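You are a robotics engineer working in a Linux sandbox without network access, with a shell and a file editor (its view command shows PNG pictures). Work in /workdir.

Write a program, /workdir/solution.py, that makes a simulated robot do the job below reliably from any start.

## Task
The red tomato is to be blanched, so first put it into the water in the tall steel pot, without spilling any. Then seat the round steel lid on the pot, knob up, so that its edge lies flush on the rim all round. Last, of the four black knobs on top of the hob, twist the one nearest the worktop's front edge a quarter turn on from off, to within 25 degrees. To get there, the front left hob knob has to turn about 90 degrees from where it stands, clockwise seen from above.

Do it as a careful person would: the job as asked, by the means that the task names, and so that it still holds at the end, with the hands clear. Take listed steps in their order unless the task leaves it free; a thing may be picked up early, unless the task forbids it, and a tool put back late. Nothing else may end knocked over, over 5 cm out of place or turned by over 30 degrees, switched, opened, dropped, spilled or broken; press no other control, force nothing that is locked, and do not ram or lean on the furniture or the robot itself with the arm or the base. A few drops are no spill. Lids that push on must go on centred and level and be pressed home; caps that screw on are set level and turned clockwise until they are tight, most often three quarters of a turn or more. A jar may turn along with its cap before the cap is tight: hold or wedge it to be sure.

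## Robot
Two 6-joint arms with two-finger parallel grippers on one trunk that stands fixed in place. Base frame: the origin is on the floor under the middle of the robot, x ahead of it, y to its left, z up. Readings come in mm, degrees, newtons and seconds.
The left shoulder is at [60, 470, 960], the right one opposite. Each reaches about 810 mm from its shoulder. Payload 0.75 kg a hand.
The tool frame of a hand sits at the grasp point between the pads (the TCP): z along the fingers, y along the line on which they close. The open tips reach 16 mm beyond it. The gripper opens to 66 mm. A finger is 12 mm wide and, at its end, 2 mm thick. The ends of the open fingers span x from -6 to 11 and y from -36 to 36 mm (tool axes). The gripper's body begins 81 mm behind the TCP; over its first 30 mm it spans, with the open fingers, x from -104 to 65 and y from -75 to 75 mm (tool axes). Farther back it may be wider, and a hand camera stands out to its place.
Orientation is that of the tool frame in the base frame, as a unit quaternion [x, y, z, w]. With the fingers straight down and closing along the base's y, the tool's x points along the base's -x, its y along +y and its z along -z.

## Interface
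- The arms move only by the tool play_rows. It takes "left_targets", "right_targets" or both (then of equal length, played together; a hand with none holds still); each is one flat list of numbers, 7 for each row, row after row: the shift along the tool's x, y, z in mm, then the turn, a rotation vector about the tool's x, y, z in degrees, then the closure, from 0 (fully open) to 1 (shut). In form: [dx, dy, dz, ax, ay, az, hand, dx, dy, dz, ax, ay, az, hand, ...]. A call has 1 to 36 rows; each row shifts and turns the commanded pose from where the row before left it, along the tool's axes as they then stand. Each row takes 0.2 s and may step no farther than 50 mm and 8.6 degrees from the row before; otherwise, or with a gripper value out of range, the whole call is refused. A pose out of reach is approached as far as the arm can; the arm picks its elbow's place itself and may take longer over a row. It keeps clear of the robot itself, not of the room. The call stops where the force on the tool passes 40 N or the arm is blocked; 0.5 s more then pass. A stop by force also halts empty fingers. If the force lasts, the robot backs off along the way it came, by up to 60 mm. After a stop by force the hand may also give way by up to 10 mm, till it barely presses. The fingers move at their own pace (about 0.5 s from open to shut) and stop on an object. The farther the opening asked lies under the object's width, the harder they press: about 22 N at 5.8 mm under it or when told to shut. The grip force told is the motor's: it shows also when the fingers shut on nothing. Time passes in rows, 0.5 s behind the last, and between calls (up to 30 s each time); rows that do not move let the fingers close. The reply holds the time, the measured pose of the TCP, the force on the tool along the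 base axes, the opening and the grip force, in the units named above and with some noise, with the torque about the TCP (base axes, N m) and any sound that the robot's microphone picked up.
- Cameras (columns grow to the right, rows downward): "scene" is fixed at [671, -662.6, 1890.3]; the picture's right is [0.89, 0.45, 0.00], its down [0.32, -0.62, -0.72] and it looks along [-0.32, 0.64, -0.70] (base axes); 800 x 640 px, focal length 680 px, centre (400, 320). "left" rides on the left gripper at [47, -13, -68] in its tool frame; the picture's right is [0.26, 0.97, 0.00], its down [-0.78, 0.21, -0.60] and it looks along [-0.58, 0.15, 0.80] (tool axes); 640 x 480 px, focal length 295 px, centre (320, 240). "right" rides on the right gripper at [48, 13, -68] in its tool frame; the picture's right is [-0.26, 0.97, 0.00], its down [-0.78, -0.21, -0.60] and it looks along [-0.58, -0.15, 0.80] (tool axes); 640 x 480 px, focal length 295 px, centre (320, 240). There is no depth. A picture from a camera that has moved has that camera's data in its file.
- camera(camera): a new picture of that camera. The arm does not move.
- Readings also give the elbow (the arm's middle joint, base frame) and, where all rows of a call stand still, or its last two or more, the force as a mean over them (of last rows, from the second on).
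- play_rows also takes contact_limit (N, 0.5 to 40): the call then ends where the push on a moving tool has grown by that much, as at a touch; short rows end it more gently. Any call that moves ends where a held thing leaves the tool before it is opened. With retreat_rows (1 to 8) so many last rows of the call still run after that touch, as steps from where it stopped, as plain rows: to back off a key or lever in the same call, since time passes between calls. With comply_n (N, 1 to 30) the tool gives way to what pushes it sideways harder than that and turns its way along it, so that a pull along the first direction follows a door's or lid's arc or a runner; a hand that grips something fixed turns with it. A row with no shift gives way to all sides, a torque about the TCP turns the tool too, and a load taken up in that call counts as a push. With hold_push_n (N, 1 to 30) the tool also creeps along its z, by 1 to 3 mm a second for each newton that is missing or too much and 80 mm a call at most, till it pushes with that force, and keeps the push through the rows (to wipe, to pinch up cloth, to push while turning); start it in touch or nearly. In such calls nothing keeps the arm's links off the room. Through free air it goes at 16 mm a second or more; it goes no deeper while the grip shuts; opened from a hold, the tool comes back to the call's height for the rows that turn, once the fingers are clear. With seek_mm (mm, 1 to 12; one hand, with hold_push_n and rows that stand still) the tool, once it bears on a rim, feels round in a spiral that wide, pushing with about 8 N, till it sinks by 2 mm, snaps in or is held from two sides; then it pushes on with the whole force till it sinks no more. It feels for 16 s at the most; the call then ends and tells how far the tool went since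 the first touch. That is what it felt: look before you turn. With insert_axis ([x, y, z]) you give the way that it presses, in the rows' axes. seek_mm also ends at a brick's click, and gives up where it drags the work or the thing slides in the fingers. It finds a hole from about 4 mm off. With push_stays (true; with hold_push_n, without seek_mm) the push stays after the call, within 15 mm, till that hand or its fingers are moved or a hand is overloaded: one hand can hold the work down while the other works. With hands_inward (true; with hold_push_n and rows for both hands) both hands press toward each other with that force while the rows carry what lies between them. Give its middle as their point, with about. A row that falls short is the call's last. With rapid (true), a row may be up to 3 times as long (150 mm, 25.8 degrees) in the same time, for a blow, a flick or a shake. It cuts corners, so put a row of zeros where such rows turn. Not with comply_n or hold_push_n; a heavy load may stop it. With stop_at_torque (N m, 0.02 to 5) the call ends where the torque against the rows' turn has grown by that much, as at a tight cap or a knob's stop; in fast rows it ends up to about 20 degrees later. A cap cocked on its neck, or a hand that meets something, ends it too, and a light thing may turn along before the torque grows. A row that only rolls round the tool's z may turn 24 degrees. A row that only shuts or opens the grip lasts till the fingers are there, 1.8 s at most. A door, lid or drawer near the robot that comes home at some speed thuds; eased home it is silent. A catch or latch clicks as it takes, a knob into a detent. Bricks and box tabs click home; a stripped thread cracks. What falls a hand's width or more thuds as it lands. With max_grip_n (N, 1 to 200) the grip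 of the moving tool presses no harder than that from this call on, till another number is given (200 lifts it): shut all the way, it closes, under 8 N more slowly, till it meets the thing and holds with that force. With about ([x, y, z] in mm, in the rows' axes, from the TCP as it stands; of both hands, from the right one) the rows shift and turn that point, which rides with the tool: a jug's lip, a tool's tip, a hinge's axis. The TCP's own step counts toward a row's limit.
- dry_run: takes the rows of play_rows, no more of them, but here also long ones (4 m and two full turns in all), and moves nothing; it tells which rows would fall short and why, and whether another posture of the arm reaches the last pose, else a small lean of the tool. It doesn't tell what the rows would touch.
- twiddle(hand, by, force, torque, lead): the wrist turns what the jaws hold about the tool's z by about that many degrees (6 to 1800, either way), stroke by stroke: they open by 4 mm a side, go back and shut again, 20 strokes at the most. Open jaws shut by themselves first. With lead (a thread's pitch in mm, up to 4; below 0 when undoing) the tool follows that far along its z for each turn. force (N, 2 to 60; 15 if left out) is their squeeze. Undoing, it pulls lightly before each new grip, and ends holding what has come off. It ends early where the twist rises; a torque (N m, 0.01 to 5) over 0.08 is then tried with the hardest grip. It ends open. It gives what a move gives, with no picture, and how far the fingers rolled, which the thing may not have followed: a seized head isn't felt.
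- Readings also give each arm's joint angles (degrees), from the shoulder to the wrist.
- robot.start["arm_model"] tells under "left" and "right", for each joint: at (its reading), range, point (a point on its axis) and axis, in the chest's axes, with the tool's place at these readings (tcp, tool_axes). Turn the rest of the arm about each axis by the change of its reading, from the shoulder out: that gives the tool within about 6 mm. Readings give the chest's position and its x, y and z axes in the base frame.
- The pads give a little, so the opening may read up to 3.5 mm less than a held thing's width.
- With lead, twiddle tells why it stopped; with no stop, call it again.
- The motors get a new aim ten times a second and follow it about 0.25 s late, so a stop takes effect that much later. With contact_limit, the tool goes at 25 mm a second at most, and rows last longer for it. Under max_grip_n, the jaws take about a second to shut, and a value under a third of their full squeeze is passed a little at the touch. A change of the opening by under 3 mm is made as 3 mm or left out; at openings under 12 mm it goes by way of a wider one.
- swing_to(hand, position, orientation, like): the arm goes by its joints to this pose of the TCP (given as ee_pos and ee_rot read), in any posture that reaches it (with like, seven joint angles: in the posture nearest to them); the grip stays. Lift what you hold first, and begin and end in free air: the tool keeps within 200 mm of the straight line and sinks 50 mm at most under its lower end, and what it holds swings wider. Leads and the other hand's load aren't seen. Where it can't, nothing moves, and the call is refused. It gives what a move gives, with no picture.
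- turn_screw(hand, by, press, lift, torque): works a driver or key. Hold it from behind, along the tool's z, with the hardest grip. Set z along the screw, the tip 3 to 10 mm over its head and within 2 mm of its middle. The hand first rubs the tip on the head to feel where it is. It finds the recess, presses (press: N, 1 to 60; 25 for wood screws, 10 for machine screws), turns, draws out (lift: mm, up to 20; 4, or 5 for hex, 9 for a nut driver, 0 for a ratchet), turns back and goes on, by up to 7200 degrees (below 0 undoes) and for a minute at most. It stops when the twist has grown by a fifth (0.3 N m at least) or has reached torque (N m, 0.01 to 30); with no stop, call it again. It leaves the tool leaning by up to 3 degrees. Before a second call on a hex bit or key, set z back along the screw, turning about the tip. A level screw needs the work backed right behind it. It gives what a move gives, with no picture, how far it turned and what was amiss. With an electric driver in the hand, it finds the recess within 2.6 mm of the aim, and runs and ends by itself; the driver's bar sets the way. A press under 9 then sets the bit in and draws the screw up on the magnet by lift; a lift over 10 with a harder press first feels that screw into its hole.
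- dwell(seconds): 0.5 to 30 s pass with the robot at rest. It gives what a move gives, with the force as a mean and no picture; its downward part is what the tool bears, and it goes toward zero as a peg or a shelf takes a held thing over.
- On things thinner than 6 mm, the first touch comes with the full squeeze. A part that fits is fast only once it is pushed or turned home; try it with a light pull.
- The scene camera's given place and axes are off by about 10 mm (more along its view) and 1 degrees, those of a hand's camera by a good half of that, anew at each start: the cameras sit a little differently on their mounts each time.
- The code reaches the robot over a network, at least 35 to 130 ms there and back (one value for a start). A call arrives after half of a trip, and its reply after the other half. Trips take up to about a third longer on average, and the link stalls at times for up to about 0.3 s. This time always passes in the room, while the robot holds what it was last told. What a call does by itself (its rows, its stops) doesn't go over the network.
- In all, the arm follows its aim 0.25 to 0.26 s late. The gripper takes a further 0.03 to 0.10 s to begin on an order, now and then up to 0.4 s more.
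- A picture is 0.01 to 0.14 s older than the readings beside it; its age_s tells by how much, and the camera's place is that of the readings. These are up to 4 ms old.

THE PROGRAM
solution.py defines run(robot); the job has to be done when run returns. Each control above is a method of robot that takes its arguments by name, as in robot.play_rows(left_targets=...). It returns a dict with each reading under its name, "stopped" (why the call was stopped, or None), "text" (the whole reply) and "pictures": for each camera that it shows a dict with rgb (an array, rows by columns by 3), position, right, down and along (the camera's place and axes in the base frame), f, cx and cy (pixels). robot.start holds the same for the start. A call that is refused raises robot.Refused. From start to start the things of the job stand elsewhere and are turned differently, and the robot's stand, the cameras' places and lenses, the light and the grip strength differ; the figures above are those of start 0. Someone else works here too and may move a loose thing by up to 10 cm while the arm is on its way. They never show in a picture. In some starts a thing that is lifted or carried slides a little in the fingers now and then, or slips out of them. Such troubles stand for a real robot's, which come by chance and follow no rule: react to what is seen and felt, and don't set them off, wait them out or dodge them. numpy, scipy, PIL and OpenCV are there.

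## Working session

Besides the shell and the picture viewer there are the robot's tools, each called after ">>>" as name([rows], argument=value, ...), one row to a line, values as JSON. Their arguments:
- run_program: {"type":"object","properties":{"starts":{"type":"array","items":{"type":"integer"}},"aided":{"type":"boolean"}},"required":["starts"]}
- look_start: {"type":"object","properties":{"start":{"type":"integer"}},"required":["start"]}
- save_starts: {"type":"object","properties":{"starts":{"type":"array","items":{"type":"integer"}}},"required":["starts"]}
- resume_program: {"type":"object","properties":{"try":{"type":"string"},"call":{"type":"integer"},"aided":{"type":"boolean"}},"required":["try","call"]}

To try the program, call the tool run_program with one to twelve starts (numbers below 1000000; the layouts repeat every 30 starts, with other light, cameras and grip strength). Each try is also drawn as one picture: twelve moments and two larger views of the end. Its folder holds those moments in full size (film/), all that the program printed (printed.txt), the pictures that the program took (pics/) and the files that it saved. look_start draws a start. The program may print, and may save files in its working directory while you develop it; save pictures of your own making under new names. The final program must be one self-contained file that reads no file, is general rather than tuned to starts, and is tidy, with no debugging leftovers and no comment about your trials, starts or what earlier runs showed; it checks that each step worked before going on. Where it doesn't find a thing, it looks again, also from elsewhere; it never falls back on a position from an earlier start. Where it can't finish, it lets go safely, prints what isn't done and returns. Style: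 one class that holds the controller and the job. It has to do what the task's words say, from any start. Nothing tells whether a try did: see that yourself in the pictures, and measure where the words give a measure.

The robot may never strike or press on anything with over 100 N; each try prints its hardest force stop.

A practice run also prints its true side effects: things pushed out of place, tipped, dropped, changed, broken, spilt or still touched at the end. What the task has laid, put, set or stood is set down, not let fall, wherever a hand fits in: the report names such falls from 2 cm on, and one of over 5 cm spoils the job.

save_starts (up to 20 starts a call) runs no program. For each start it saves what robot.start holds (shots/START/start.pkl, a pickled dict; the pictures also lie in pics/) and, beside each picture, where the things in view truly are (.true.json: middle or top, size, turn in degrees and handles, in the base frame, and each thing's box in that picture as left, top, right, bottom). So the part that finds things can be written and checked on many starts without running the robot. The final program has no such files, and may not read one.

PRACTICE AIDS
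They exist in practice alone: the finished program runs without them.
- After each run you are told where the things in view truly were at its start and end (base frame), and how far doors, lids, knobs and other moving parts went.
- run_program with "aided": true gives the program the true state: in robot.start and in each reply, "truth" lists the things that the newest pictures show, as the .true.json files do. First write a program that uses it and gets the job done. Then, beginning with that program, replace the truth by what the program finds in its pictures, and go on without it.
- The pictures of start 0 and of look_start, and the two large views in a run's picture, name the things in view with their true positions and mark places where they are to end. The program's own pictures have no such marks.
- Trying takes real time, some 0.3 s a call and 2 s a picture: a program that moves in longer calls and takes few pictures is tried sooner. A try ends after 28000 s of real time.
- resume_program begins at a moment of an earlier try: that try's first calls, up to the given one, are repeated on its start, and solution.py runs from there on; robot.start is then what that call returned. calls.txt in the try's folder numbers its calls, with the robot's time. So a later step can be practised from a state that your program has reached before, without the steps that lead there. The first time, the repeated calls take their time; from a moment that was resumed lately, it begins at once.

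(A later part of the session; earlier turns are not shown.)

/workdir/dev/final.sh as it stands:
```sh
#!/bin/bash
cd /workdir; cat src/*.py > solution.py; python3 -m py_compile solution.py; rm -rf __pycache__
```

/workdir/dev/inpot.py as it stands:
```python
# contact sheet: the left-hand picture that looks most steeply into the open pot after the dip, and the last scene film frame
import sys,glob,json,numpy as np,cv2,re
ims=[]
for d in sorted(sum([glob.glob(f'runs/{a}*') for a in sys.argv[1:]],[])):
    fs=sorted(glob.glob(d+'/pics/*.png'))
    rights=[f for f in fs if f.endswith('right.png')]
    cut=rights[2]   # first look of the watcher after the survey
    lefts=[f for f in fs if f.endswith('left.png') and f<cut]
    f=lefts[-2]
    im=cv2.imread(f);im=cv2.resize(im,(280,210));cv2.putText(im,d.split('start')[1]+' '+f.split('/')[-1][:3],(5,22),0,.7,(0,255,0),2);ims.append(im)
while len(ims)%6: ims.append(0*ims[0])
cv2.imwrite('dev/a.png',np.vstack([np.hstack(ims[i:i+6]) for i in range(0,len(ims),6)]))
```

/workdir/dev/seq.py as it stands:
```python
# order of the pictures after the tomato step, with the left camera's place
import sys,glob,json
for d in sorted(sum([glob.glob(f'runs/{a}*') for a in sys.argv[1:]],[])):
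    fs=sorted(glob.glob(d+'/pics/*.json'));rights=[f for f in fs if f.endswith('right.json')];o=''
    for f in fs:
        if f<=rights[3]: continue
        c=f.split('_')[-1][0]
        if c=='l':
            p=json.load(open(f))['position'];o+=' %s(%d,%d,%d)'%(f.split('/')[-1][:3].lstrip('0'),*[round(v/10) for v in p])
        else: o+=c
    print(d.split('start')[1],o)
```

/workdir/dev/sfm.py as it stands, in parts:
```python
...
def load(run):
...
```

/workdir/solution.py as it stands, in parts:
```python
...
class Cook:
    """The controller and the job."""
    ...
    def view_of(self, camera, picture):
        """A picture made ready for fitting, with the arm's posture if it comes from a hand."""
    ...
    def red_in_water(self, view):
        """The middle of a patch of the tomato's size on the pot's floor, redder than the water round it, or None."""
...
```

>>> run_program(starts=[61515,460350], aided=true)

```text
start 61515: the program ran to its end; ended at 149 s after 81 calls; force stops 0; side effects: none; picture: runs/036_start61515/film.png
truly, at the start (base frame, mm): tomato middle [394.0, -39.0, 955.0], turned -91.0 degrees; stock pot middle [524.0, 155.0, 1032.0], turned -176.0 degrees; stock pot lid middle [538.0, 449.0, 960.0], turned 176.0 degrees; front left hob knob middle [475.0, -218.0, 945.0], turned to 0.0 degrees (shut 0.0, open 165.0); dial middle [600.0, -400.0, 978.0], turned to 0.0 degrees (shut 0.0, open 355.0); kitchen timer middle [600.0, -400.0, 947.0], turned -90.0 degrees; back left hob knob middle [537.0, -218.0, 945.0], turned to 0.0 degrees (shut 0.0, open 165.0); lower microwave power dial middle [630.0, 730.0, 1110.0], turned to 180.0 degrees (shut 0.0, open 180.0); oven function dial middle [360.0, 197.0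, 836.0], turned to 0.0 degrees (shut 0.0, open 180.0); lower microwave timer dial middle [630.0, 730.0, 1028.0], turned to 0.0 degrees (shut 0.0, open 300.0); back right hob knob middle [599.0, -218.0, 945.0], turned to 0.0 degrees (shut 0.0, open 165.0)
truly, at the end (base frame, mm): stock pot middle [524.0, 155.0, 1032.0], turned -176.0 degrees; stock pot lid middle [524.0, 155.0, 1150.0], turned 144.0 degrees; front left hob knob middle [475.0, -218.0, 945.0], turned to 89.7 degrees (shut 0.0, open 165.0); dial middle [600.0, -400.0, 978.0], turned to 0.0 degrees (shut 0.0, open 355.0); kitchen timer middle [600.0, -400.0, 947.0], turned -90.0 degrees
truly, parts that move: front left hob knob turns from 0 (shut) to 165 (open) degrees: 0 at the start, 0 to 89.7 on the way, 89.7 at the end; dial turns from 0 (shut) to 355 (open) degrees: 0 at the start, 0 to 0 on the way, 0 at the end; back left hob knob turns from 0 (shut) to 165 (open) degrees: 0 at the start, 0 to 0 on the way, 0 at the end; lower microwave power dial turns from 0 (shut) to 180 (open) degrees: 180 at the start, 180 to 180 on the way, 180 at the end; oven function dial turns from 0 (shut) to 180 (open) degrees: 0 at the start, 0 to 0 on the way, 0 at the end; lower microwave timer dial turns from 0 (shut) to 300 (open) degrees: 0 at the start, 0 to 0 on the way, 0 at the end; back right hob knob turns from 0 (shut) to 165 (open) degrees: 0 at the start, 0 to 0 on the way, 0 at the end; upper microwave power dial turns from 0 (shut) to 180 (open) degrees: 180 at the start, 180 to 180 on the way, 180 at the end

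start 460350: the program ran to its end; ended at 153 s after 82 calls; force stops 0; side effects: none; picture: runs/036_start460350/film.png
truly, at the start (base frame, mm): tomato middle [294.0, 161.0, 955.0], turned -91.0 degrees; stock pot middle [461.0, 353.0, 1032.0], turned 175.0 degrees; stock pot lid middle [411.0, 726.0, 960.0], turned 107.0 degrees; front left hob knob middle [375.0, -18.0, 945.0], turned to 0.0 degrees (shut 0.0, open 165.0); oven function dial middle [260.0, 397.0, 836.0], turned to 0.0 degrees (shut 0.0, open 180.0); dial middle [500.0, -200.0, 978.0], turned to 0.0 degrees (shut 0.0, open 355.0); kitchen timer middle [500.0, -200.0, 947.0], turned -90.0 degrees; oven glove middle [239.0, 225.0, 767.0], turned -90.0 degrees
truly, at the end (base frame, mm): stock pot middle [461.0, 353.0, 1032.0], turned 175.0 degrees; stock pot lid middle [461.0, 354.0, 1150.0], turned 53.0 degrees; front left hob knob middle [375.0, -18.0, 945.0], turned to 90.9 degrees (shut 0.0, open 165.0); oven function dial middle [260.0, 397.0, 836.0], turned to 0.0 degrees (shut 0.0, open 180.0); dial middle [500.0, -200.0, 978.0], turned to 0.0 degrees (shut 0.0, open 355.0); kitchen timer middle [500.0, -200.0, 947.0], turned -90.0 degrees
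truly, parts that move: front left hob knob turns from 0 (shut) to 165 (open) degrees: 0 at the start, 0 to 90.9 on the way, 90.9 at the end; oven function dial turns from 0 (shut) to 180 (open) degrees: 0 at the start, 0 to 0 on the way, 0 at the end; dial turns from 0 (shut) to 355 (open) degrees: 0 at the start, 0 to 0 on the way, 0 at the end; lower microwave power dial turns from 0 (shut) to 180 (open) degrees: 180 at the start, 180 to 180 on the way, 180 at the end; lower microwave timer dial turns from 0 (shut) to 300 (open) degrees: 0 at the start, 0 to 0 on the way, 0 at the end; back left hob knob turns from 0 (shut) to 165 (open) degrees: 0 at the start, 0 to 0 on the way, 0 at the end; back right hob knob turns from 0 (shut) to 165 (open) degrees: 0 at the start, 0 to 0 on the way, 0 at the end; front right hob knob turns from 0 (shut) to 165 (open) degrees: 0 at the start, 0 to 0 on the way, 0 at the end
```

```bash
cd /workdir && ./dev/final.sh; grep -H "  red" runs/036_*/out.txt
```

```text
(no output)
```

```bash
cd /workdir && ls runs | tail -4; ls runs/036_start61515; grep -n "red_in_water" runs/036_start61515/solution.py; grep -n -A8 "tomato_in_pot" runs/036_start61515/out.txt | cut -c1-170
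```

```text
034_start61515
035_start61515
036_start460350
036_start61515
calls.txt
film
film.png
log.pkl
out.txt
pics
printed.txt
solution.py
965:    def red_in_water(self, view):
1125:            before, place = place, self.red_in_water(self.look(CARRIER))
1138:            place = self.red_in_water(view)
38:== tomato_in_pot
39-27 t57 left rows 15 to [ 461.  237. 1214.] tilt 42 miss [ 1.5 -0.3  0.6] F [15. -7. 10.] w 66.1 
40-  28 see left pot ok 0.52/0.95/1.0 moved [ 0.4  0.5 -0.1] err [   2.4    9.1 1126.8]
41:== tomato_in_pot -> True
42-== seat_lid
43-== find left lid
44-31 t66 left rows 9 to [ 474.  419. 1105.] tilt 28 miss [0.9 0.5 0.5] F [1. 0. 5.] w 66.1 
45-  32 see left lid ok 0.80/0.93/1.5 moved [ 0.1  0.1 -0.2] err [ -0.2   9.6 -19.1] tilt [0. 0.]
46-== find right hob
47-33 t70 right rows 14 to [ 485. -160. 1073.] tilt 29 miss [-1.  -0.6 -1.1] F [-15.  -9.  -8.] w 66.1 
48-  34 see right hob ok 0.60/1.00/2.0 moved [-5.1 -3.   0. ] err [ -0.9   5.1 936.1]
49-35 t74 right rows 11 to [ 396.  -88. 1300.] tilt 70 miss [ 0.7 -1.5  1.9] F [9. 4. 3.] w 66.1 
```

```bash
cd /workdir && sed -n 685,699p solution.py && cat > dev/t10.py <<'E'
import sys,glob,pickle,json,numpy as np,copy
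sys.path.insert(0,'.'); sys.dont_write_bytecode=True
import solution as S
from PIL import Image
np.set_printoptions(precision=1,suppress=True,linewidth=200)
class U(pickle.Unpickler):
    def find_class(s,m,n):
        try: return super().find_class(m,n)
        except Exception: return type(n,(),{})
def cook(d):
    LOG,V=U(open(d+'/log.pkl','rb')).load()
    lines=open(d+'/out.txt').read().split('== tomato_in_pot')[1]
    n=int(lines.split(' see left pot')[0].split()[-1])
    v=[v for v in V if v[0]==n][0]
    c=S.Cook.__new__(S.Cook); c.__dict__.update(pickle.loads(v[4])); c.read={}
    for name,kw,rep,x in LOG[:n+1]: c.read.update(rep)
    return c,LOG,n
for d in ('runs/036_start61515','runs/036_start460350'):
    c,LOG,n=cook(d)
    a,b=[c.red_in_water(c.view_of('left',LOG[k][2]['pictures']['left'])) for k in (n,n+2)]
    print(d,'still:',a,b,'%.2f'%np.linalg.norm(a-b))
c,LOG,n=cook('runs/036_start61515'); pic=LOG[n][2]['pictures']['left']
for d in ('runs/034_start61515','runs/035_start61515'):
    P=[]
    for f in sorted(glob.glob(d+'/pics/*left.png')):
        p=dict(pic); p['rgb']=np.array(Image.open(f).convert('RGB'))
        r=c.red_in_water(c.view_of('left',p)); P.append(np.full(3,np.nan) if r is None else r)
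    P=np.array(P); print(d,len(P),P[0],P[-1]); print(np.linalg.norm(np.diff(P,axis=0),axis=1) if len(P)<30 else np.linalg.norm(P[60:]-P[:11],axis=1))
E
python3 dev/t10.py
```

```text
    def view_of(self, camera, picture):
        """A picture made ready for fitting, with the arm's posture if it comes from a hand."""
        rgb = picture["rgb"].astype(np.float32)
        red, green, blue = cv2.GaussianBlur(rgb, (0, 0), 0.8).transpose(2, 0, 1)
        view = SimpleNamespace(
            camera=camera, rgb=rgb, given=self.given_pose(picture), f=picture["f"],
            centre=np.array([picture["cx"], picture["cy"]]) - 0.5, size=np.array(rgb.shape[1::-1]),
            grey=cv2.GaussianBlur(np.sqrt(rgb.mean(2) + 10), (0, 0), 0.8), nearness=None,
            redness=red - 2 * np.maximum(green, blue))
        if camera in HANDS:
            view.joints = self.refine(camera, self.joints[camera], view.given @ inv(self.mount[camera]),
                                      READING_STIFFNESS)
            view.opening = self.read[camera + "_opening"]
        return view

runs/036_start61515 still: [522.6 168.9 971.9] [522.8 169.1 971.9] 0.31
runs/036_start460350 still: [473.6 339.2 972. ] [473.7 338.6 972. ] 0.61
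runs/034_start61515 19 [533.2 181.5 971.9] [nan nan nan]
[1.7 1.1 0.3 0.9 1.  1.4 5.3 6.5 5.6 5.6 4.4 4.1 3.7 3.9 4.  nan nan nan]
runs/035_start61515 71 [531.3 180.9 971.9] [528.4 181.6 971.9]
[2.3 2.8 2.6 2.6 3.  3.1 2.9 2.7 3.9 4.1 3.7]
```

```bash
cd /workdir && ./dev/final.sh && cp solution.py dev/solution_final.py && diff dev/solution_033.py solution.py; python3 -c "print([s%30 for s in [71415, 208351, 94532, 333603, 58234, 612335, 87516, 141217, 19978, 480329, 725030, 36711]])"
```

```text
966c966
<         """Whether a patch of the tomato's size shows on the pot's floor, redder than the water round it."""
---
>         """The middle of a patch of the tomato's size on the pot's floor, redder than the water round it, or None."""
975c975
<             return False
---
>             return None
977,978c977,979
<         sizes = cv2.connectedComponentsWithStats(red.astype(np.uint8))[2][1:, cv2.CC_STAT_AREA]
<         return 9 * sizes.max(initial=0) > 0.4 * np.pi * TOMATO_RADIUS ** 2
---
>         labels = cv2.connectedComponents(red.astype(np.uint8))[1]
>         patch = red & (labels == np.bincount(labels[red], minlength=1).argmax())
>         return floor[patch].mean(0) if 9 * patch.sum() > 0.4 * np.pi * TOMATO_RADIUS ** 2 else None
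1119a1121,1129
>     def await_rest(self, place):
>         """Watch the tomato, last seen at this place, until it no longer drifts in the water."""
>         for _ in range(30):
>             self.play(CARRIER, [self.command[CARRIER]] * 25)
>             before, place = place, self.red_in_water(self.look(CARRIER))
>             if place is None or norm(place - before) < 1.5:
>                 return
>         print("The tomato keeps drifting in the water.")
> 
1128c1138,1140
<             if self.red_in_water(view):
---
>             place = self.red_in_water(view)
>             if place is not None:
>                 self.await_rest(place)
[15, 1, 2, 3, 4, 5, 6, 7, 28, 29, 20, 21]
```

>>> run_program(starts=[71415,208351,94532,333603,58234,612335,87516,141217,19978,480329,725030,36711])

```text
start 71415: the program ran to its end; ended at 160 s after 87 calls; force stops 0; side effects: none; picture: runs/037_start71415/film.png
truly, at the start (base frame, mm): tomato middle [394.0, -39.0, 955.0], turned -91.0 degrees; stock pot middle [524.0, 155.0, 1032.0], turned -176.0 degrees; stock pot lid middle [538.0, 449.0, 960.0], turned 176.0 degrees; front left hob knob middle [475.0, -218.0, 945.0], turned to 0.0 degrees (shut 0.0, open 165.0); dial middle [600.0, -400.0, 978.0], turned to 0.0 degrees (shut 0.0, open 355.0); kitchen timer middle [600.0, -400.0, 947.0], turned -90.0 degrees; back left hob knob middle [537.0, -218.0, 945.0], turned to 0.0 degrees (shut 0.0, open 165.0); lower microwave power dial middle [630.0, 730.0, 1110.0], turned to 180.0 degrees (shut 0.0, open 180.0); oven function dial middle [360.0, 197.0, 836.0], turned to 0.0 degrees (shut 0.0, open 180.0); lower microwave timer dial middle [630.0, 730.0, 1028.0], turned to 0.0 degrees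 (shut 0.0, open 300.0); back right hob knob middle [599.0, -218.0, 945.0], turned to 0.0 degrees (shut 0.0, open 165.0)
truly, at the end (base frame, mm): stock pot middle [524.0, 155.0, 1032.0], turned -176.0 degrees; stock pot lid middle [524.0, 157.0, 1150.0], turned 144.0 degrees; front left hob knob middle [475.0, -218.0, 945.0], turned to 90.0 degrees (shut 0.0, open 165.0); dial middle [600.0, -400.0, 978.0], turned to 0.0 degrees (shut 0.0, open 355.0); kitchen timer middle [600.0, -400.0, 947.0], turned -90.0 degrees; lower microwave power dial middle [630.0, 730.0, 1110.0], turned to 180.0 degrees (shut 0.0, open 180.0)
truly, parts that move: front left hob knob turns from 0 (shut) to 165 (open) degrees: 0 at the start, 0 to 90 on the way, 90 at the end; dial turns from 0 (shut) to 355 (open) degrees: 0 at the start, 0 to 0 on the way, 0 at the end; back left hob knob turns from 0 (shut) to 165 (open) degrees: 0 at the start, 0 to 0 on the way, 0 at the end; lower microwave power dial turns from 0 (shut) to 180 (open) degrees: 180 at the start, 180 to 180 on the way, 180 at the end; oven function dial turns from 0 (shut) to 180 (open) degrees: 0 at the start, 0 to 0 on the way, 0 at the end; lower microwave timer dial turns from 0 (shut) to 300 (open) degrees: 0 at the start, 0 to 0 on the way, 0 at the end; back right hob knob turns from 0 (shut) to 165 (open) degrees: 0 at the start, 0 to 0 on the way, 0 at the end; upper microwave power dial turns from 0 (shut) to 180 (open) degrees: 180 at the start, 180 to 180 on the way, 180 at the end

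start 208351: the program ran to its end; ended at 186 s after 98 calls; force stops 0; side effects: none; picture: runs/037_start208351/film.png
truly, at the start (base frame, mm): tomato middle [344.0, 211.0, 955.0], turned -91.0 degrees; stock pot middle [580.0, 417.0, 1032.0], turned -173.0 degrees; stock pot lid middle [499.0, 743.0, 960.0], turned -171.0 degrees; front left hob knob middle [425.0, 32.0, 945.0], turned to 0.0 degrees (shut 0.0, open 165.0); oven function dial middle [310.0, 447.0, 836.0], turned to 0.0 degrees (shut 0.0, open 180.0); oven glove middle [289.0, 275.0, 767.0], turned -90.0 degrees; dial middle [550.0, -150.0, 978.0], turned to 0.0 degrees (shut 0.0, open 355.0)
truly, at the end (base frame, mm): stock pot middle [580.0, 417.0, 1032.0], turned -173.0 degrees; stock pot lid middle [580.0, 417.0, 1150.0], turned 155.0 degrees; front left hob knob middle [425.0, 32.0, 945.0], turned to 90.1 degrees (shut 0.0, open 165.0); oven function dial middle [310.0, 447.0, 836.0], turned to 0.0 degrees (shut 0.0, open 180.0)
truly, parts that move: front left hob knob turns from 0 (shut) to 165 (open) degrees: 0 at the start, 0 to 90.1 on the way, 90.1 at the end; oven function dial turns from 0 (shut) to 180 (open) degrees: 0 at the start, 0 to 0 on the way, 0 at the end; dial turns from 0 (shut) to 355 (open) degrees: 0 at the start, 0 to 0 on the way, 0 at the end; back left hob knob turns from 0 (shut) to 165 (open) degrees: 0 at the start, 0 to 0 on the way, 0 at the end; back right hob knob turns from 0 (shut) to 165 (open) degrees: 0 at the start, 0 to 0 on the way, 0 at the end; front right hob knob turns from 0 (shut) to 165 (open) degrees: 0 at the start, 0 to 0 on the way, 0 at the end; oven temperature dial turns from 0 (shut) to 240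 (open) degrees: 0 at the start, 0 to 0 on the way, 0 at the end; oven door turns from 0 (shut) to 88 (open) degrees: -0 at the start, -0 to -0 on the way, -0 at the end

start 94532: the program ran to its end; ended at 148 s after 78 calls; force stops 0; side effects: none; picture: runs/037_start94532/film.png
truly, at the start (base frame, mm): tomato middle [394.0, -39.0, 955.0], turned -91.0 degrees; stock pot middle [494.0, 161.0, 1032.0], turned -89.0 degrees; stock pot lid middle [513.0, 516.0, 960.0], turned 89.0 degrees; front left hob knob middle [475.0, -218.0, 945.0], turned to 0.0 degrees (shut 0.0, open 165.0); dial middle [600.0, -400.0, 978.0], turned to 0.0 degrees (shut 0.0, open 355.0); kitchen timer middle [600.0, -400.0, 947.0], turned -90.0 degrees; back left hob knob middle [537.0, -218.0, 945.0], turned to 0.0 degrees (shut 0.0, open 165.0); oven function dial middle [360.0, 197.0, 836.0], turned to 0.0 degrees (shut 0.0, open 180.0); lower microwave power dial middle [630.0, 730.0, 1110.0], turned to 180.0 degrees (shut 0.0, open 180.0); lower microwave timer dial middle [630.0, 730.0, 1028.0], turned to 0.0 degrees (shut 0.0, open 300.0); back right hob knob middle [599.0, -218.0, 945.0], turned to 0.0 degrees (shut 0.0, open 165.0); upper microwave timer dial middle [615.0, 759.0, 1280.0], turned to 0.0 degrees (shut 0.0, open 300.0)
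truly, at the end (base frame, mm): stock pot middle [494.0, 161.0, 1032.0], turned -89.0 degrees; stock pot lid middle [494.0, 162.0, 1151.0], turned 48.0 degrees; front left hob knob middle [475.0, -218.0, 945.0], turned to 89.8 degrees (shut 0.0, open 165.0); dial middle [600.0, -400.0, 978.0], turned to 0.0 degrees (shut 0.0, open 355.0); kitchen timer middle [600.0, -400.0, 947.0], turned -90.0 degrees; upper microwave timer dial middle [615.0, 759.0, 1280.0], turned to 0.0 degrees (shut 0.0, open 300.0); lower microwave power dial middle [630.0, 730.0, 1110.0], turned to 180.0 degrees (shut 0.0, open 180.0); back left hob knob middle [537.0, -218.0, 945.0], turned to 0.0 degrees (shut 0.0, open 165.0)
truly, parts that move: front left hob knob turns from 0 (shut) to 165 (open) degrees: 0 at the start, 0 to 89.8 on the way, 89.8 at the end; dial turns from 0 (shut) to 355 (open) degrees: 0 at the start, 0 to 0 on the way, 0 at the end; back left hob knob turns from 0 (shut) to 165 (open) degrees: 0 at the start, 0 to 0 on the way, 0 at the end; oven function dial turns from 0 (shut) to 180 (open) degrees: 0 at the start, 0 to 0 on the way, 0 at the end; lower microwave power dial turns from 0 (shut) to 180 (open) degrees: 180 at the start, 180 to 180 on the way, 180 at the end; lower microwave timer dial turns from 0 (shut) to 300 (open) degrees: 0 at the start, 0 to 0 on the way, 0 at the end; back right hob knob turns from 0 (shut) to 165 (open) degrees: 0 at the start, 0 to 0 on the way, 0 at the end; upper microwave timer dial turns from 0 (shut) to 300 (open) degrees: 0 at the start, 0 to 0 on the way, 0 at the end

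start 333603: the program ran to its end; ended at 167 s after 84 calls; force stops 0; side effects: none; picture: runs/037_start333603/film.png
truly, at the start (base frame, mm): tomato middle [294.0, -39.0, 955.0], turned -91.0 degrees; stock pot middle [524.0, 176.0, 1032.0], turned 24.0 degrees; stock pot lid middle [368.0, 498.0, 960.0], turned -2.0 degrees; front left hob knob middle [375.0, -218.0, 945.0], turned to 0.0 degrees (shut 0.0, open 165.0); dial middle [500.0, -400.0, 978.0], turned to 0.0 degrees (shut 0.0, open 355.0); kitchen timer middle [500.0, -400.0, 947.0], turned -90.0 degrees; lower microwave power dial middle [530.0, 730.0, 1110.0], turned to 180.0 degrees (shut 0.0, open 180.0); back left hob knob middle [437.0, -218.0, 945.0], turned to 0.0 degrees (shut 0.0, open 165.0); lower microwave timer dial middle [530.0, 730.0, 1028.0], turned to 0.0 degrees (shut 0.0, open 300.0); upper microwave timer dial middle [515.0, 759.0, 1280.0], turned to 0.0 degrees (shut 0.0, open 300.0); back right hob knob middle [499.0, -218.0, 945.0], turned to 0.0 degrees (shut 0.0, open 165.0); upper microwave power dial middle [515.0, 759.0, 1362.0], turned to 180.0 degrees (shut 0.0, open 180.0); front right hob knob middle [561.0, -218.0, 945.0], turned to 0.0 degrees (shut 0.0, open 165.0)
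truly, at the end (base frame, mm): stock pot middle [524.0, 176.0, 1032.0], turned 24.0 degrees; stock pot lid middle [524.0, 177.0, 1150.0], turned -40.0 degrees; front left hob knob middle [375.0, -218.0, 945.0], turned to 90.0 degrees (shut 0.0, open 165.0); dial middle [500.0, -400.0, 978.0], turned to 0.0 degrees (shut 0.0, open 355.0); kitchen timer middle [500.0, -400.0, 947.0], turned -90.0 degrees; upper microwave timer dial middle [515.0, 759.0, 1280.0], turned to 0.0 degrees (shut 0.0, open 300.0); lower microwave power dial middle [530.0, 730.0, 1110.0], turned to 180.0 degrees (shut 0.0, open 180.0); upper microwave power dial middle [515.0, 759.0, 1362.0], turned to 180.0 degrees (shut 0.0, open 180.0); lower microwave timer dial middle [530.0, 730.0, 1028.0], turned to 0.0 degrees (shut 0.0, open 300.0); back left hob knob middle [437.0, -218.0, 945.0], turned to 0.0 degrees (shut 0.0, open 165.0); back right hob knob middle [499.0, -218.0, 945.0], turned to 0.0 degrees (shut 0.0, open 165.0)
truly, parts that move: front left hob knob turns from 0 (shut) to 165 (open) degrees: 0 at the start, 0 to 90 on the way, 90 at the end; dial turns from 0 (shut) to 355 (open) degrees: 0 at the start, 0 to 0 on the way, 0 at the end; lower microwave power dial turns from 0 (shut) to 180 (open) degrees: 180 at the start, 180 to 180 on the way, 180 at the end; back left hob knob turns from 0 (shut) to 165 (open) degrees: 0 at the start, 0 to 0 on the way, 0 at the end; lower microwave timer dial turns from 0 (shut) to 300 (open) degrees: 0 at the start, 0 to 0 on the way, 0 at the end; upper microwave timer dial turns from 0 (shut) to 300 (open) degrees: 0 at the start, 0 to 0 on the way, 0 at the end; back right hob knob turns from 0 (shut) to 165 (open) degrees: 0 at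 the start, 0 to 0 on the way, 0 at the end; upper microwave power dial turns from 0 (shut) to 180 (open) degrees: 180 at the start, 180 to 180 on the way, 180 at the end

start 58234: the program ran to its end; ended at 199 s after 102 calls; force stops 0; side effects: none; picture: runs/037_start58234/film.png
truly, at the start (base frame, mm): tomato middle [394.0, -39.0, 955.0], turned -91.0 degrees; stock pot middle [605.0, 121.0, 1032.0], turned -98.0 degrees; stock pot lid middle [537.0, 500.0, 960.0], turned -103.0 degrees; front left hob knob middle [475.0, -218.0, 945.0], turned to 0.0 degrees (shut 0.0, open 165.0); dial middle [600.0, -400.0, 978.0], turned to 0.0 degrees (shut 0.0, open 355.0); kitchen timer middle [600.0, -400.0, 947.0], turned -90.0 degrees; back left hob knob middle [537.0, -218.0, 945.0], turned to 0.0 degrees (shut 0.0, open 165.0); oven function dial middle [360.0, 197.0, 836.0], turned to 0.0 degrees (shut 0.0, open 180.0); lower microwave timer dial middle [630.0, 730.0, 1028.0], turned to 0.0 degrees (shut 0.0, open 300.0); back right hob knob middle [599.0, -218.0, 945.0], turned to 0.0 degrees (shut 0.0, open 165.0)
truly, at the end (base frame, mm): stock pot middle [605.0, 121.0, 1032.0], turned -98.0 degrees; stock pot lid middle [604.0, 121.0, 1150.0], turned -139.0 degrees; front left hob knob middle [475.0, -218.0, 945.0], turned to 89.9 degrees (shut 0.0, open 165.0); dial middle [600.0, -400.0, 978.0], turned to 0.0 degrees (shut 0.0, open 355.0); kitchen timer middle [600.0, -400.0, 947.0], turned -90.0 degrees
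truly, parts that move: front left hob knob turns from 0 (shut) to 165 (open) degrees: 0 at the start, 0 to 89.9 on the way, 89.9 at the end; dial turns from 0 (shut) to 355 (open) degrees: 0 at the start, 0 to 0 on the way, 0 at the end; back left hob knob turns from 0 (shut) to 165 (open) degrees: 0 at the start, 0 to 0 on the way, 0 at the end; oven function dial turns from 0 (shut) to 180 (open) degrees: 0 at the start, 0 to 0 on the way, 0 at the end; lower microwave timer dial turns from 0 (shut) to 300 (open) degrees: 0 at the start, 0 to 0 on the way, 0 at the end; back right hob knob turns from 0 (shut) to 165 (open) degrees: 0 at the start, 0 to 0 on the way, 0 at the end; lower microwave power dial turns from 0 (shut) to 180 (open) degrees: 180 at the start, 180 to 180 on the way, 180 at the end; upper microwave timer dial turns from 0 (shut) to 300 (open) degrees: 0 at the start, 0 to 0 on the way, 0 at the end

start 612335: the program ran to its end; ended at 153 s after 86 calls; force stops 0; side effects: none; picture: runs/037_start612335/film.png
truly, at the start (base frame, mm): tomato middle [294.0, -39.0, 955.0], turned -91.0 degrees; stock pot middle [512.0, 185.0, 1032.0], turned -84.0 degrees; stock pot lid middle [357.0, 533.0, 960.0], turned 164.0 degrees; front left hob knob middle [375.0, -218.0, 945.0], turned to 0.0 degrees (shut 0.0, open 165.0); dial middle [500.0, -400.0, 978.0], turned to 0.0 degrees (shut 0.0, open 355.0); kitchen timer middle [500.0, -400.0, 947.0], turned -90.0 degrees; lower microwave power dial middle [530.0, 730.0, 1110.0], turned to 180.0 degrees (shut 0.0, open 180.0); back left hob knob middle [437.0, -218.0, 945.0], turned to 0.0 degrees (shut 0.0, open 165.0); lower microwave timer dial middle [530.0,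 730.0, 1028.0], turned to 0.0 degrees (shut 0.0, open 300.0); upper microwave timer dial middle [515.0, 759.0, 1280.0], turned to 0.0 degrees (shut 0.0, open 300.0); back right hob knob middle [499.0, -218.0, 945.0], turned to 0.0 degrees (shut 0.0, open 165.0); upper microwave power dial middle [515.0, 759.0, 1362.0], turned to 180.0 degrees (shut 0.0, open 180.0); front right hob knob middle [561.0, -218.0, 945.0], turned to 0.0 degrees (shut 0.0, open 165.0)
truly, at the end (base frame, mm): stock pot middle [512.0, 185.0, 1032.0], turned -84.0 degrees; stock pot lid middle [511.0, 185.0, 1150.0], turned 119.0 degrees; front left hob knob middle [375.0, -218.0, 945.0], turned to 89.5 degrees (shut 0.0, open 165.0); dial middle [500.0, -400.0, 978.0], turned to 0.0 degrees (shut 0.0, open 355.0); kitchen timer middle [500.0, -400.0, 947.0], turned -90.0 degrees; upper microwave timer dial middle [515.0, 759.0, 1280.0], turned to 0.0 degrees (shut 0.0, open 300.0); lower microwave power dial middle [530.0, 730.0, 1110.0], turned to 180.0 degrees (shut 0.0, open 180.0); upper microwave power dial middle [515.0, 759.0, 1362.0], turned to 180.0 degrees (shut 0.0, open 180.0); lower microwave timer dial middle [530.0, 730.0, 1028.0], turned to 0.0 degrees (shut 0.0, open 300.0); back left hob knob middle [437.0, -218.0, 945.0], turned to 0.0 degrees (shut 0.0, open 165.0); back right hob knob middle [499.0, -218.0, 945.0], turned to 0.0 degrees (shut 0.0, open 165.0)
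truly, parts that move: front left hob knob turns from 0 (shut) to 165 (open) degrees: 0 at the start, 0 to 89.5 on the way, 89.5 at the end; dial turns from 0 (shut) to 355 (open) degrees: 0 at the start, 0 to 0 on the way, 0 at the end; lower microwave power dial turns from 0 (shut) to 180 (open) degrees: 180 at the start, 180 to 180 on the way, 180 at the end; back left hob knob turns from 0 (shut) to 165 (open) degrees: 0 at the start, 0 to 0 on the way, 0 at the end; lower microwave timer dial turns from 0 (shut) to 300 (open) degrees: 0 at the start, 0 to 0 on the way, 0 at the end; upper microwave timer dial turns from 0 (shut) to 300 (open) degrees: 0 at the start, 0 to 0 on the way, 0 at the end; back right hob knob turns from 0 (shut) to 165 (open) degrees: 0 at the start, 0 to 0 on the way, 0 at the end; upper microwave power dial turns from 0 (shut) to 180 (open) degrees: 180 at the start, 180 to 180 on the way, 180 at the end

start 87516: the program ran to its end; ended at 144 s after 79 calls; force stops 0; side effects: none; picture: runs/037_start87516/film.png
truly, at the start (base frame, mm): tomato middle [294.0, -39.0, 955.0], turned -91.0 degrees; stock pot middle [422.0, 208.0, 1032.0], turned -176.0 degrees; stock pot lid middle [422.0, 513.0, 960.0], turned -174.0 degrees; front left hob knob middle [375.0, -218.0, 945.0], turned to 0.0 degrees (shut 0.0, open 165.0); dial middle [500.0, -400.0, 978.0], turned to 0.0 degrees (shut 0.0, open 355.0); kitchen timer middle [500.0, -400.0, 947.0], turned -90.0 degrees; lower microwave power dial middle [530.0, 730.0, 1110.0], turned to 180.0 degrees (shut 0.0, open 180.0); back left hob knob middle [437.0, -218.0, 945.0], turned to 0.0 degrees (shut 0.0, open 165.0); lower microwave timer dial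 middle [530.0, 730.0, 1028.0], turned to 0.0 degrees (shut 0.0, open 300.0); upper microwave timer dial middle [515.0, 759.0, 1280.0], turned to 0.0 degrees (shut 0.0, open 300.0); back right hob knob middle [499.0, -218.0, 945.0], turned to 0.0 degrees (shut 0.0, open 165.0); front right hob knob middle [561.0, -218.0, 945.0], turned to 0.0 degrees (shut 0.0, open 165.0); oven function dial middle [260.0, 197.0, 836.0], turned to 0.0 degrees (shut 0.0, open 180.0)
truly, at the end (base frame, mm): stock pot middle [422.0, 208.0, 1032.0], turned -175.0 degrees; stock pot lid middle [423.0, 207.0, 1150.0], turned 143.0 degrees; front left hob knob middle [375.0, -218.0, 945.0], turned to 89.1 degrees (shut 0.0, open 165.0); dial middle [500.0, -400.0, 978.0], turned to 0.0 degrees (shut 0.0, open 355.0); kitchen timer middle [500.0, -400.0, 947.0], turned -90.0 degrees; upper microwave timer dial middle [515.0, 759.0, 1280.0], turned to 0.0 degrees (shut 0.0, open 300.0); lower microwave power dial middle [530.0, 730.0, 1110.0], turned to 180.0 degrees (shut 0.0, open 180.0); lower microwave timer dial middle [530.0, 730.0, 1028.0], turned to 0.0 degrees (shut 0.0, open 300.0); back left hob knob middle [437.0, -218.0, 945.0], turned to 0.0 degrees (shut 0.0, open 165.0); back right hob knob middle [499.0, -218.0, 945.0], turned to 0.0 degrees (shut 0.0, open 165.0)
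truly, parts that move: front left hob knob turns from 0 (shut) to 165 (open) degrees: 0 at the start, 0 to 89.1 on the way, 89.1 at the end; dial turns from 0 (shut) to 355 (open) degrees: 0 at the start, 0 to 0 on the way, 0 at the end; lower microwave power dial turns from 0 (shut) to 180 (open) degrees: 180 at the start, 180 to 180 on the way, 180 at the end; back left hob knob turns from 0 (shut) to 165 (open) degrees: 0 at the start, 0 to 0 on the way, 0 at the end; lower microwave timer dial turns from 0 (shut) to 300 (open) degrees: 0 at the start, 0 to 0 on the way, 0 at the end; upper microwave timer dial turns from 0 (shut) to 300 (open) degrees: 0 at the start, 0 to 0 on the way, 0 at the end; back right hob knob turns from 0 (shut) to 165 (open) degrees: 0 at the start, 0 to 0 on the way, 0 at the end; front right hob knob turns from 0 (shut) to 165 (open) degrees: 0 at the start, 0 to 0 on the way, 0 at the end

start 141217: the program ran to its end; ended at 155 s after 82 calls; force stops 0; side effects: none; picture: runs/037_start141217/film.png
truly, at the start (base frame, mm): tomato middle [294.0, -39.0, 955.0], turned -91.0 degrees; stock pot middle [469.0, 200.0, 1032.0], turned -180.0 degrees; stock pot lid middle [379.0, 555.0, 960.0], turned -92.0 degrees; front left hob knob middle [375.0, -218.0, 945.0], turned to 0.0 degrees (shut 0.0, open 165.0); dial middle [500.0, -400.0, 978.0], turned to 0.0 degrees (shut 0.0, open 355.0); kitchen timer middle [500.0, -400.0, 947.0], turned -90.0 degrees; lower microwave power dial middle [530.0, 730.0, 1110.0], turned to 180.0 degrees (shut 0.0, open 180.0); back left hob knob middle [437.0, -218.0, 945.0], turned to 0.0 degrees (shut 0.0, open 165.0); lower microwave timer dial middle [530.0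, 730.0, 1028.0], turned to 0.0 degrees (shut 0.0, open 300.0); upper microwave timer dial middle [515.0, 759.0, 1280.0], turned to 0.0 degrees (shut 0.0, open 300.0); back right hob knob middle [499.0, -218.0, 945.0], turned to 0.0 degrees (shut 0.0, open 165.0); upper microwave power dial middle [515.0, 759.0, 1362.0], turned to 180.0 degrees (shut 0.0, open 180.0); front right hob knob middle [561.0, -218.0, 945.0], turned to 0.0 degrees (shut 0.0, open 165.0)
truly, at the end (base frame, mm): stock pot middle [469.0, 200.0, 1032.0], turned -180.0 degrees; stock pot lid middle [469.0, 201.0, 1150.0], turned -141.0 degrees; front left hob knob middle [375.0, -218.0, 945.0], turned to 89.2 degrees (shut 0.0, open 165.0); dial middle [500.0, -400.0, 978.0], turned to 0.0 degrees (shut 0.0, open 355.0); kitchen timer middle [500.0, -400.0, 947.0], turned -90.0 degrees; upper microwave timer dial middle [515.0, 759.0, 1280.0], turned to 0.0 degrees (shut 0.0, open 300.0); lower microwave power dial middle [530.0, 730.0, 1110.0], turned to 180.0 degrees (shut 0.0, open 180.0); upper microwave power dial middle [515.0, 759.0, 1362.0], turned to 180.0 degrees (shut 0.0, open 180.0); lower microwave timer dial middle [530.0, 730.0, 1028.0], turned to 0.0 degrees (shut 0.0, open 300.0); back left hob knob middle [437.0, -218.0, 945.0], turned to 0.0 degrees (shut 0.0, open 165.0); back right hob knob middle [499.0, -218.0, 945.0], turned to 0.0 degrees (shut 0.0, open 165.0)
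truly, parts that move: front left hob knob turns from 0 (shut) to 165 (open) degrees: 0 at the start, 0 to 89.2 on the way, 89.2 at the end; dial turns from 0 (shut) to 355 (open) degrees: 0 at the start, 0 to 0 on the way, 0 at the end; lower microwave power dial turns from 0 (shut) to 180 (open) degrees: 180 at the start, 180 to 180 on the way, 180 at the end; back left hob knob turns from 0 (shut) to 165 (open) degrees: 0 at the start, 0 to 0 on the way, 0 at the end; lower microwave timer dial turns from 0 (shut) to 300 (open) degrees: 0 at the start, 0 to 0 on the way, 0 at the end; upper microwave timer dial turns from 0 (shut) to 300 (open) degrees: 0 at the start, 0 to 0 on the way, 0 at the end; back right hob knob turns from 0 (shut) to 165 (open) degrees: 0 at the start, 0 to 0 on the way, 0 at the end; upper microwave power dial turns from 0 (shut) to 180 (open) degrees: 180 at the start, 180 to 180 on the way, 180 at the end

start 19978: the program ran to its end; ended at 198 s after 95 calls; force stops 2, the hardest at 40 N; side effects: none; picture: runs/037_start19978/film.png
truly, at the start (base frame, mm): tomato middle [494.0, -89.0, 955.0], turned -91.0 degrees; stock pot middle [620.0, 133.0, 1032.0], turned 9.0 degrees; stock pot lid middle [613.0, 469.0, 960.0], turned 86.0 degrees; front left hob knob middle [575.0, -268.0, 945.0], turned to 0.0 degrees (shut 0.0, open 165.0); dial middle [700.0, -450.0, 978.0], turned to 0.0 degrees (shut 0.0, open 355.0); back left hob knob middle [637.0, -268.0, 945.0], turned to 0.0 degrees (shut 0.0, open 165.0)
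truly, at the end (base frame, mm): stock pot middle [620.0, 133.0, 1032.0], turned 9.0 degrees; stock pot lid middle [620.0, 134.0, 1150.0], turned 55.0 degrees; front left hob knob middle [575.0, -268.0, 945.0], turned to 90.5 degrees (shut 0.0, open 165.0)
truly, parts that move: front left hob knob turns from 0 (shut) to 165 (open) degrees: 0 at the start, 0 to 90.5 on the way, 90.5 at the end; dial turns from 0 (shut) to 355 (open) degrees: 0 at the start, 0 to 0 on the way, 0 at the end; back left hob knob turns from 0 (shut) to 165 (open) degrees: 0 at the start, 0 to 0 on the way, 0 at the end; lower microwave power dial turns from 0 (shut) to 180 (open) degrees: 180 at the start, 180 to 180 on the way, 180 at the end; lower microwave timer dial turns from 0 (shut) to 300 (open) degrees: 0 at the start, 0 to 0 on the way, 0 at the end; upper microwave power dial turns from 0 (shut) to 180 (open) degrees: 180 at the start, 180 to 180 on the way, 180 at the end; lower microwave door turns from 0 (shut) to 100 (open) degrees: 0 at the start, 0 to 0 on the way, 0 at the end; back right hob knob turns from 0 (shut) to 165 (open) degrees: 0 at the start, 0 to 0 on the way, 0 at the end

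start 480329: the program ran to its end; ended at 168 s after 84 calls; force stops 0; side effects: none; picture: runs/037_start480329/film.png
truly, at the start (base frame, mm): tomato middle [494.0, -39.0, 955.0], turned -91.0 degrees; stock pot middle [625.0, 175.0, 1032.0], turned -94.0 degrees; stock pot lid middle [570.0, 480.0, 960.0], turned -90.0 degrees; front left hob knob middle [575.0, -218.0, 945.0], turned to 0.0 degrees (shut 0.0, open 165.0); dial middle [700.0, -400.0, 978.0], turned to 0.0 degrees (shut 0.0, open 355.0)
truly, at the end (base frame, mm): stock pot middle [625.0, 175.0, 1032.0], turned -94.0 degrees; stock pot lid middle [624.0, 176.0, 1150.0], turned -119.0 degrees; front left hob knob middle [575.0, -218.0, 945.0], turned to 89.7 degrees (shut 0.0, open 165.0)
truly, parts that move: front left hob knob turns from 0 (shut) to 165 (open) degrees: 0 at the start, 0 to 89.7 on the way, 89.7 at the end; dial turns from 0 (shut) to 355 (open) degrees: 0 at the start, 0 to 0 on the way, 0 at the end; lower microwave power dial turns from 0 (shut) to 180 (open) degrees: 180 at the start, 180 to 180 on the way, 180 at the end; upper microwave timer dial turns from 0 (shut) to 300 (open) degrees: 0 at the start, 0 to 0 on the way, 0 at the end; back left hob knob turns from 0 (shut) to 165 (open) degrees: 0 at the start, 0 to 0 on the way, 0 at the end; oven function dial turns from 0 (shut) to 180 (open) degrees: 0 at the start, 0 to 0 on the way, 0 at the end; oven temperature dial turns from 0 (shut) to 240 (open) degrees: 0 at the start, 0 to 0 on the way, 0 at the end; back right hob knob turns from 0 (shut) to 165 (open) degrees: 0 at the start, 0 to 0 on the way, 0 at the end

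start 725030: the program ran to its end; ended at 162 s after 91 calls; force stops 0; side effects: none; picture: runs/037_start725030/film.png
truly, at the start (base frame, mm): tomato middle [294.0, -39.0, 955.0], turned -91.0 degrees; stock pot middle [533.0, 191.0, 1032.0], turned -172.0 degrees; stock pot lid middle [441.0, 514.0, 960.0], turned -14.0 degrees; front left hob knob middle [375.0, -218.0, 945.0], turned to 0.0 degrees (shut 0.0, open 165.0); dial middle [500.0, -400.0, 978.0], turned to 0.0 degrees (shut 0.0, open 355.0); kitchen timer middle [500.0, -400.0, 947.0], turned -90.0 degrees; lower microwave power dial middle [530.0, 730.0, 1110.0], turned to 180.0 degrees (shut 0.0, open 180.0); back left hob knob middle [437.0, -218.0, 945.0], turned to 0.0 degrees (shut 0.0, open 165.0); lower microwave timer dial middle [530.0, 730.0, 1028.0], turned to 0.0 degrees (shut 0.0, open 300.0); back right hob knob middle [499.0, -218.0, 945.0], turned to 0.0 degrees (shut 0.0, open 165.0); front right hob knob middle [561.0, -218.0, 945.0], turned to 0.0 degrees (shut 0.0, open 165.0); oven function dial middle [260.0, 197.0, 836.0], turned to 0.0 degrees (shut 0.0, open 180.0)
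truly, at the end (base frame, mm): stock pot middle [533.0, 191.0, 1032.0], turned -172.0 degrees; stock pot lid middle [533.0, 190.0, 1150.0], turned -51.0 degrees; front left hob knob middle [375.0, -218.0, 945.0], turned to 89.1 degrees (shut 0.0, open 165.0); dial middle [500.0, -400.0, 978.0], turned to 0.0 degrees (shut 0.0, open 355.0); kitchen timer middle [500.0, -400.0, 947.0], turned -90.0 degrees; back left hob knob middle [437.0, -218.0, 945.0], turned to 0.0 degrees (shut 0.0, open 165.0); back right hob knob middle [499.0, -218.0, 945.0], turned to 0.0 degrees (shut 0.0, open 165.0)
truly, parts that move: front left hob knob turns from 0 (shut) to 165 (open) degrees: 0 at the start, 0 to 89.1 on the way, 89.1 at the end; dial turns from 0 (shut) to 355 (open) degrees: 0 at the start, 0 to 0 on the way, 0 at the end; lower microwave power dial turns from 0 (shut) to 180 (open) degrees: 180 at the start, 180 to 180 on the way, 180 at the end; back left hob knob turns from 0 (shut) to 165 (open) degrees: 0 at the start, 0 to 0 on the way, 0 at the end; lower microwave timer dial turns from 0 (shut) to 300 (open) degrees: 0 at the start, 0 to 0 on the way, 0 at the end; back right hob knob turns from 0 (shut) to 165 (open) degrees: 0 at the start, 0 to 0 on the way, 0 at the end; front right hob knob turns from 0 (shut) to 165 (open) degrees: 0 at the start, 0 to 0 on the way, 0 at the end; oven function dial turns from 0 (shut) to 180 (open) degrees: 0 at the start, 0 to 0 on the way, 0 at the end

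start 36711: the program ran to its end; ended at 154 s after 82 calls; force stops 0; side effects: none; picture: runs/037_start36711/film.png
truly, at the start (base frame, mm): tomato middle [294.0, 161.0, 955.0], turned -91.0 degrees; stock pot middle [507.0, 378.0, 1032.0], turned -161.0 degrees; stock pot lid middle [358.0, 733.0, 960.0], turned -163.0 degrees; front left hob knob middle [375.0, -18.0, 945.0], turned to 0.0 degrees (shut 0.0, open 165.0); dial middle [500.0, -200.0, 978.0], turned to 0.0 degrees (shut 0.0, open 355.0); kitchen timer middle [500.0, -200.0, 947.0], turned -90.0 degrees; oven glove middle [239.0, 225.0, 767.0], turned -90.0 degrees
truly, at the end (base frame, mm): stock pot middle [507.0, 378.0, 1032.0], turned -161.0 degrees; stock pot lid middle [506.0, 379.0, 1150.0], turned 144.0 degrees; front left hob knob middle [375.0, -18.0, 945.0], turned to 90.6 degrees (shut 0.0, open 165.0); dial middle [500.0, -200.0, 978.0], turned to 0.0 degrees (shut 0.0, open 355.0); kitchen timer middle [500.0, -200.0, 947.0], turned -90.0 degrees
truly, parts that move: front left hob knob turns from 0 (shut) to 165 (open) degrees: 0 at the start, 0 to 90.6 on the way, 90.6 at the end; dial turns from 0 (shut) to 355 (open) degrees: 0 at the start, 0 to 0 on the way, 0 at the end; lower microwave power dial turns from 0 (shut) to 180 (open) degrees: 180 at the start, 180 to 180 on the way, 180 at the end; upper microwave timer dial turns from 0 (shut) to 300 (open) degrees: 0 at the start, 0 to 0 on the way, 0 at the end; lower microwave timer dial turns from 0 (shut) to 300 (open) degrees: 0 at the start, 0 to 0 on the way, 0 at the end; upper microwave power dial turns from 0 (shut) to 180 (open) degrees: 180 at the start, 180 to 180 on the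 way, 180 at the end; lower microwave door turns from 0 (shut) to 100 (open) degrees: 0 at the start, 0 to 0 on the way, 0 at the end; back left hob knob turns from 0 (shut) to 165 (open) degrees: 0 at the start, 0 to 0 on the way, 0 at the end
```

```bash
cd /workdir && python3 dev/inpot.py 037 033_start513001 033_start88232 033_start340627; python3 dev/seq.py 037; cat runs/037_*/printed.txt | wc -c; for s in 208351 58234; do echo $s; awk '{printf "%s:%s:%.1f ", $1,substr($4,1,1),$2-p; p=$2}' runs/037_start$s/calls.txt | cut -d' ' -f26-80; done; cmp solution.py runs/037_start71415/solution.py && echo final-in-place; awk 'length>120' solution.py | wc -l; grep -c "^class " solution.py; grep -nE "open\(|pickle|truth" solution.py | wc -l
```

```text
141217  49(26,51,111) 51(29,51,105)ssrsrsr 79(24,26,139)srrrr
19978  58(49,46,111) 61(49,45,100)sssrsrsr 93(40,23,138)srrrr
208351  49(40,67,111) 51(41,68,104) 56(33,61,120) 59(45,67,111) 61(47,68,104)ssrsrsr 95(33,45,138)sr 102(39,21,116) 106(33,7,103)sr
333603  54(25,47,111) 56(26,48,103)ssrsrsr 81(41,30,137)srrrr
36711  48(28,64,111) 50(30,66,106)ssrsrsr 77(32,25,136)srrrr
480329  55(44,46,111) 57(45,47,100)sssrsrsr 82(47,37,134)srrrr
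58234  56(41,48,111) 58(41,48,100)s 64(42,51,117) 66(48,46,111) 70(49,46,100)sssrsrsrsr 103(40,16,135)srrrr
612335  48(24,49,110) 50(25,50,103)ssrsrsr 83(32,21,134)srrrr
71415  50(41,44,111) 52(42,45,103)ssrsrsr 85(38,31,133)srrrr
725030  52(32,49,110) 55(33,49,103)sssrsrsr 90(40,27,132)srrrr
87516  48(30,49,111) 50(33,49,106)ssrsrsr 75(21,34,139)srrrr
94532  49(39,49,110) 51(40,49,103)ssrsrsr 74(31,26,135)srrrr
0
208351
26:c:0.1 27:p:4.2 28:c:0.0 29:p:5.9 30:c:0.1 31:p:2.5 32:c:0.1 33:p:4.9 34:c:0.1 35:p:3.3 36:c:0.1 37:p:3.0 38:c:0.1 39:p:2.5 40:c:0.0 41:p:1.9 42:p:2.0 43:p:2.9 44:c:0.1 45:p:2.8 46:c:0.1 47:p:2.4 48:c:0.1 49:p:2.3 50:p:1.4 51:p:1.0 52:p:2.2 53:c:0.0 54:p:7.2 55:c:0.1 56:c:0.6 57:p:2.2 58:p:1.0 59:c:0.1 60:c:0.8 61:p:2.4 62:p:1.0 63:p:1.0 64:p:1.0 65:p:1.0 66:p:0.9 67:c:0.1 68:c:0.5 69:p:1.3 70:p:1.0 71:p:1.0 72:p:1.0 73:p:1.0 74:p:1.8 75:p:2.0 76:p:5.1 77:c:0.0 78:c:0.4 79:c:0.4 80:p:4.4
58234
26:p:1.4 27:p:3.7 28:c:0.1 29:p:3.4 30:p:2.9 31:p:6.1 32:c:0.1 33:p:5.9 34:c:0.1 35:p:3.4 36:c:0.2 37:p:4.0 38:c:0.1 39:p:3.9 40:c:0.2 41:p:4.3 42:c:0.1 43:p:4.0 44:c:0.1 45:c:0.8 46:p:1.8 47:p:2.1 48:p:5.3 49:c:0.1 50:p:4.5 51:c:0.2 52:p:3.9 53:p:1.1 54:c:0.1 55:c:0.8 56:p:2.5 57:p:1.5 58:p:1.1 59:p:2.2 60:c:0.2 61:p:7.2 62:c:0.3 63:c:0.7 64:p:2.0 65:c:0.2 66:c:0.8 67:p:1.9 68:p:1.1 69:c:0.1 70:c:0.9 71:p:2.5 72:p:1.0 73:p:1.1 74:p:1.0 75:p:1.1 76:p:1.1 77:c:0.1 78:c:0.5 79:p:1.4 80:p:1.5
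final-in-place
0
1
0
```

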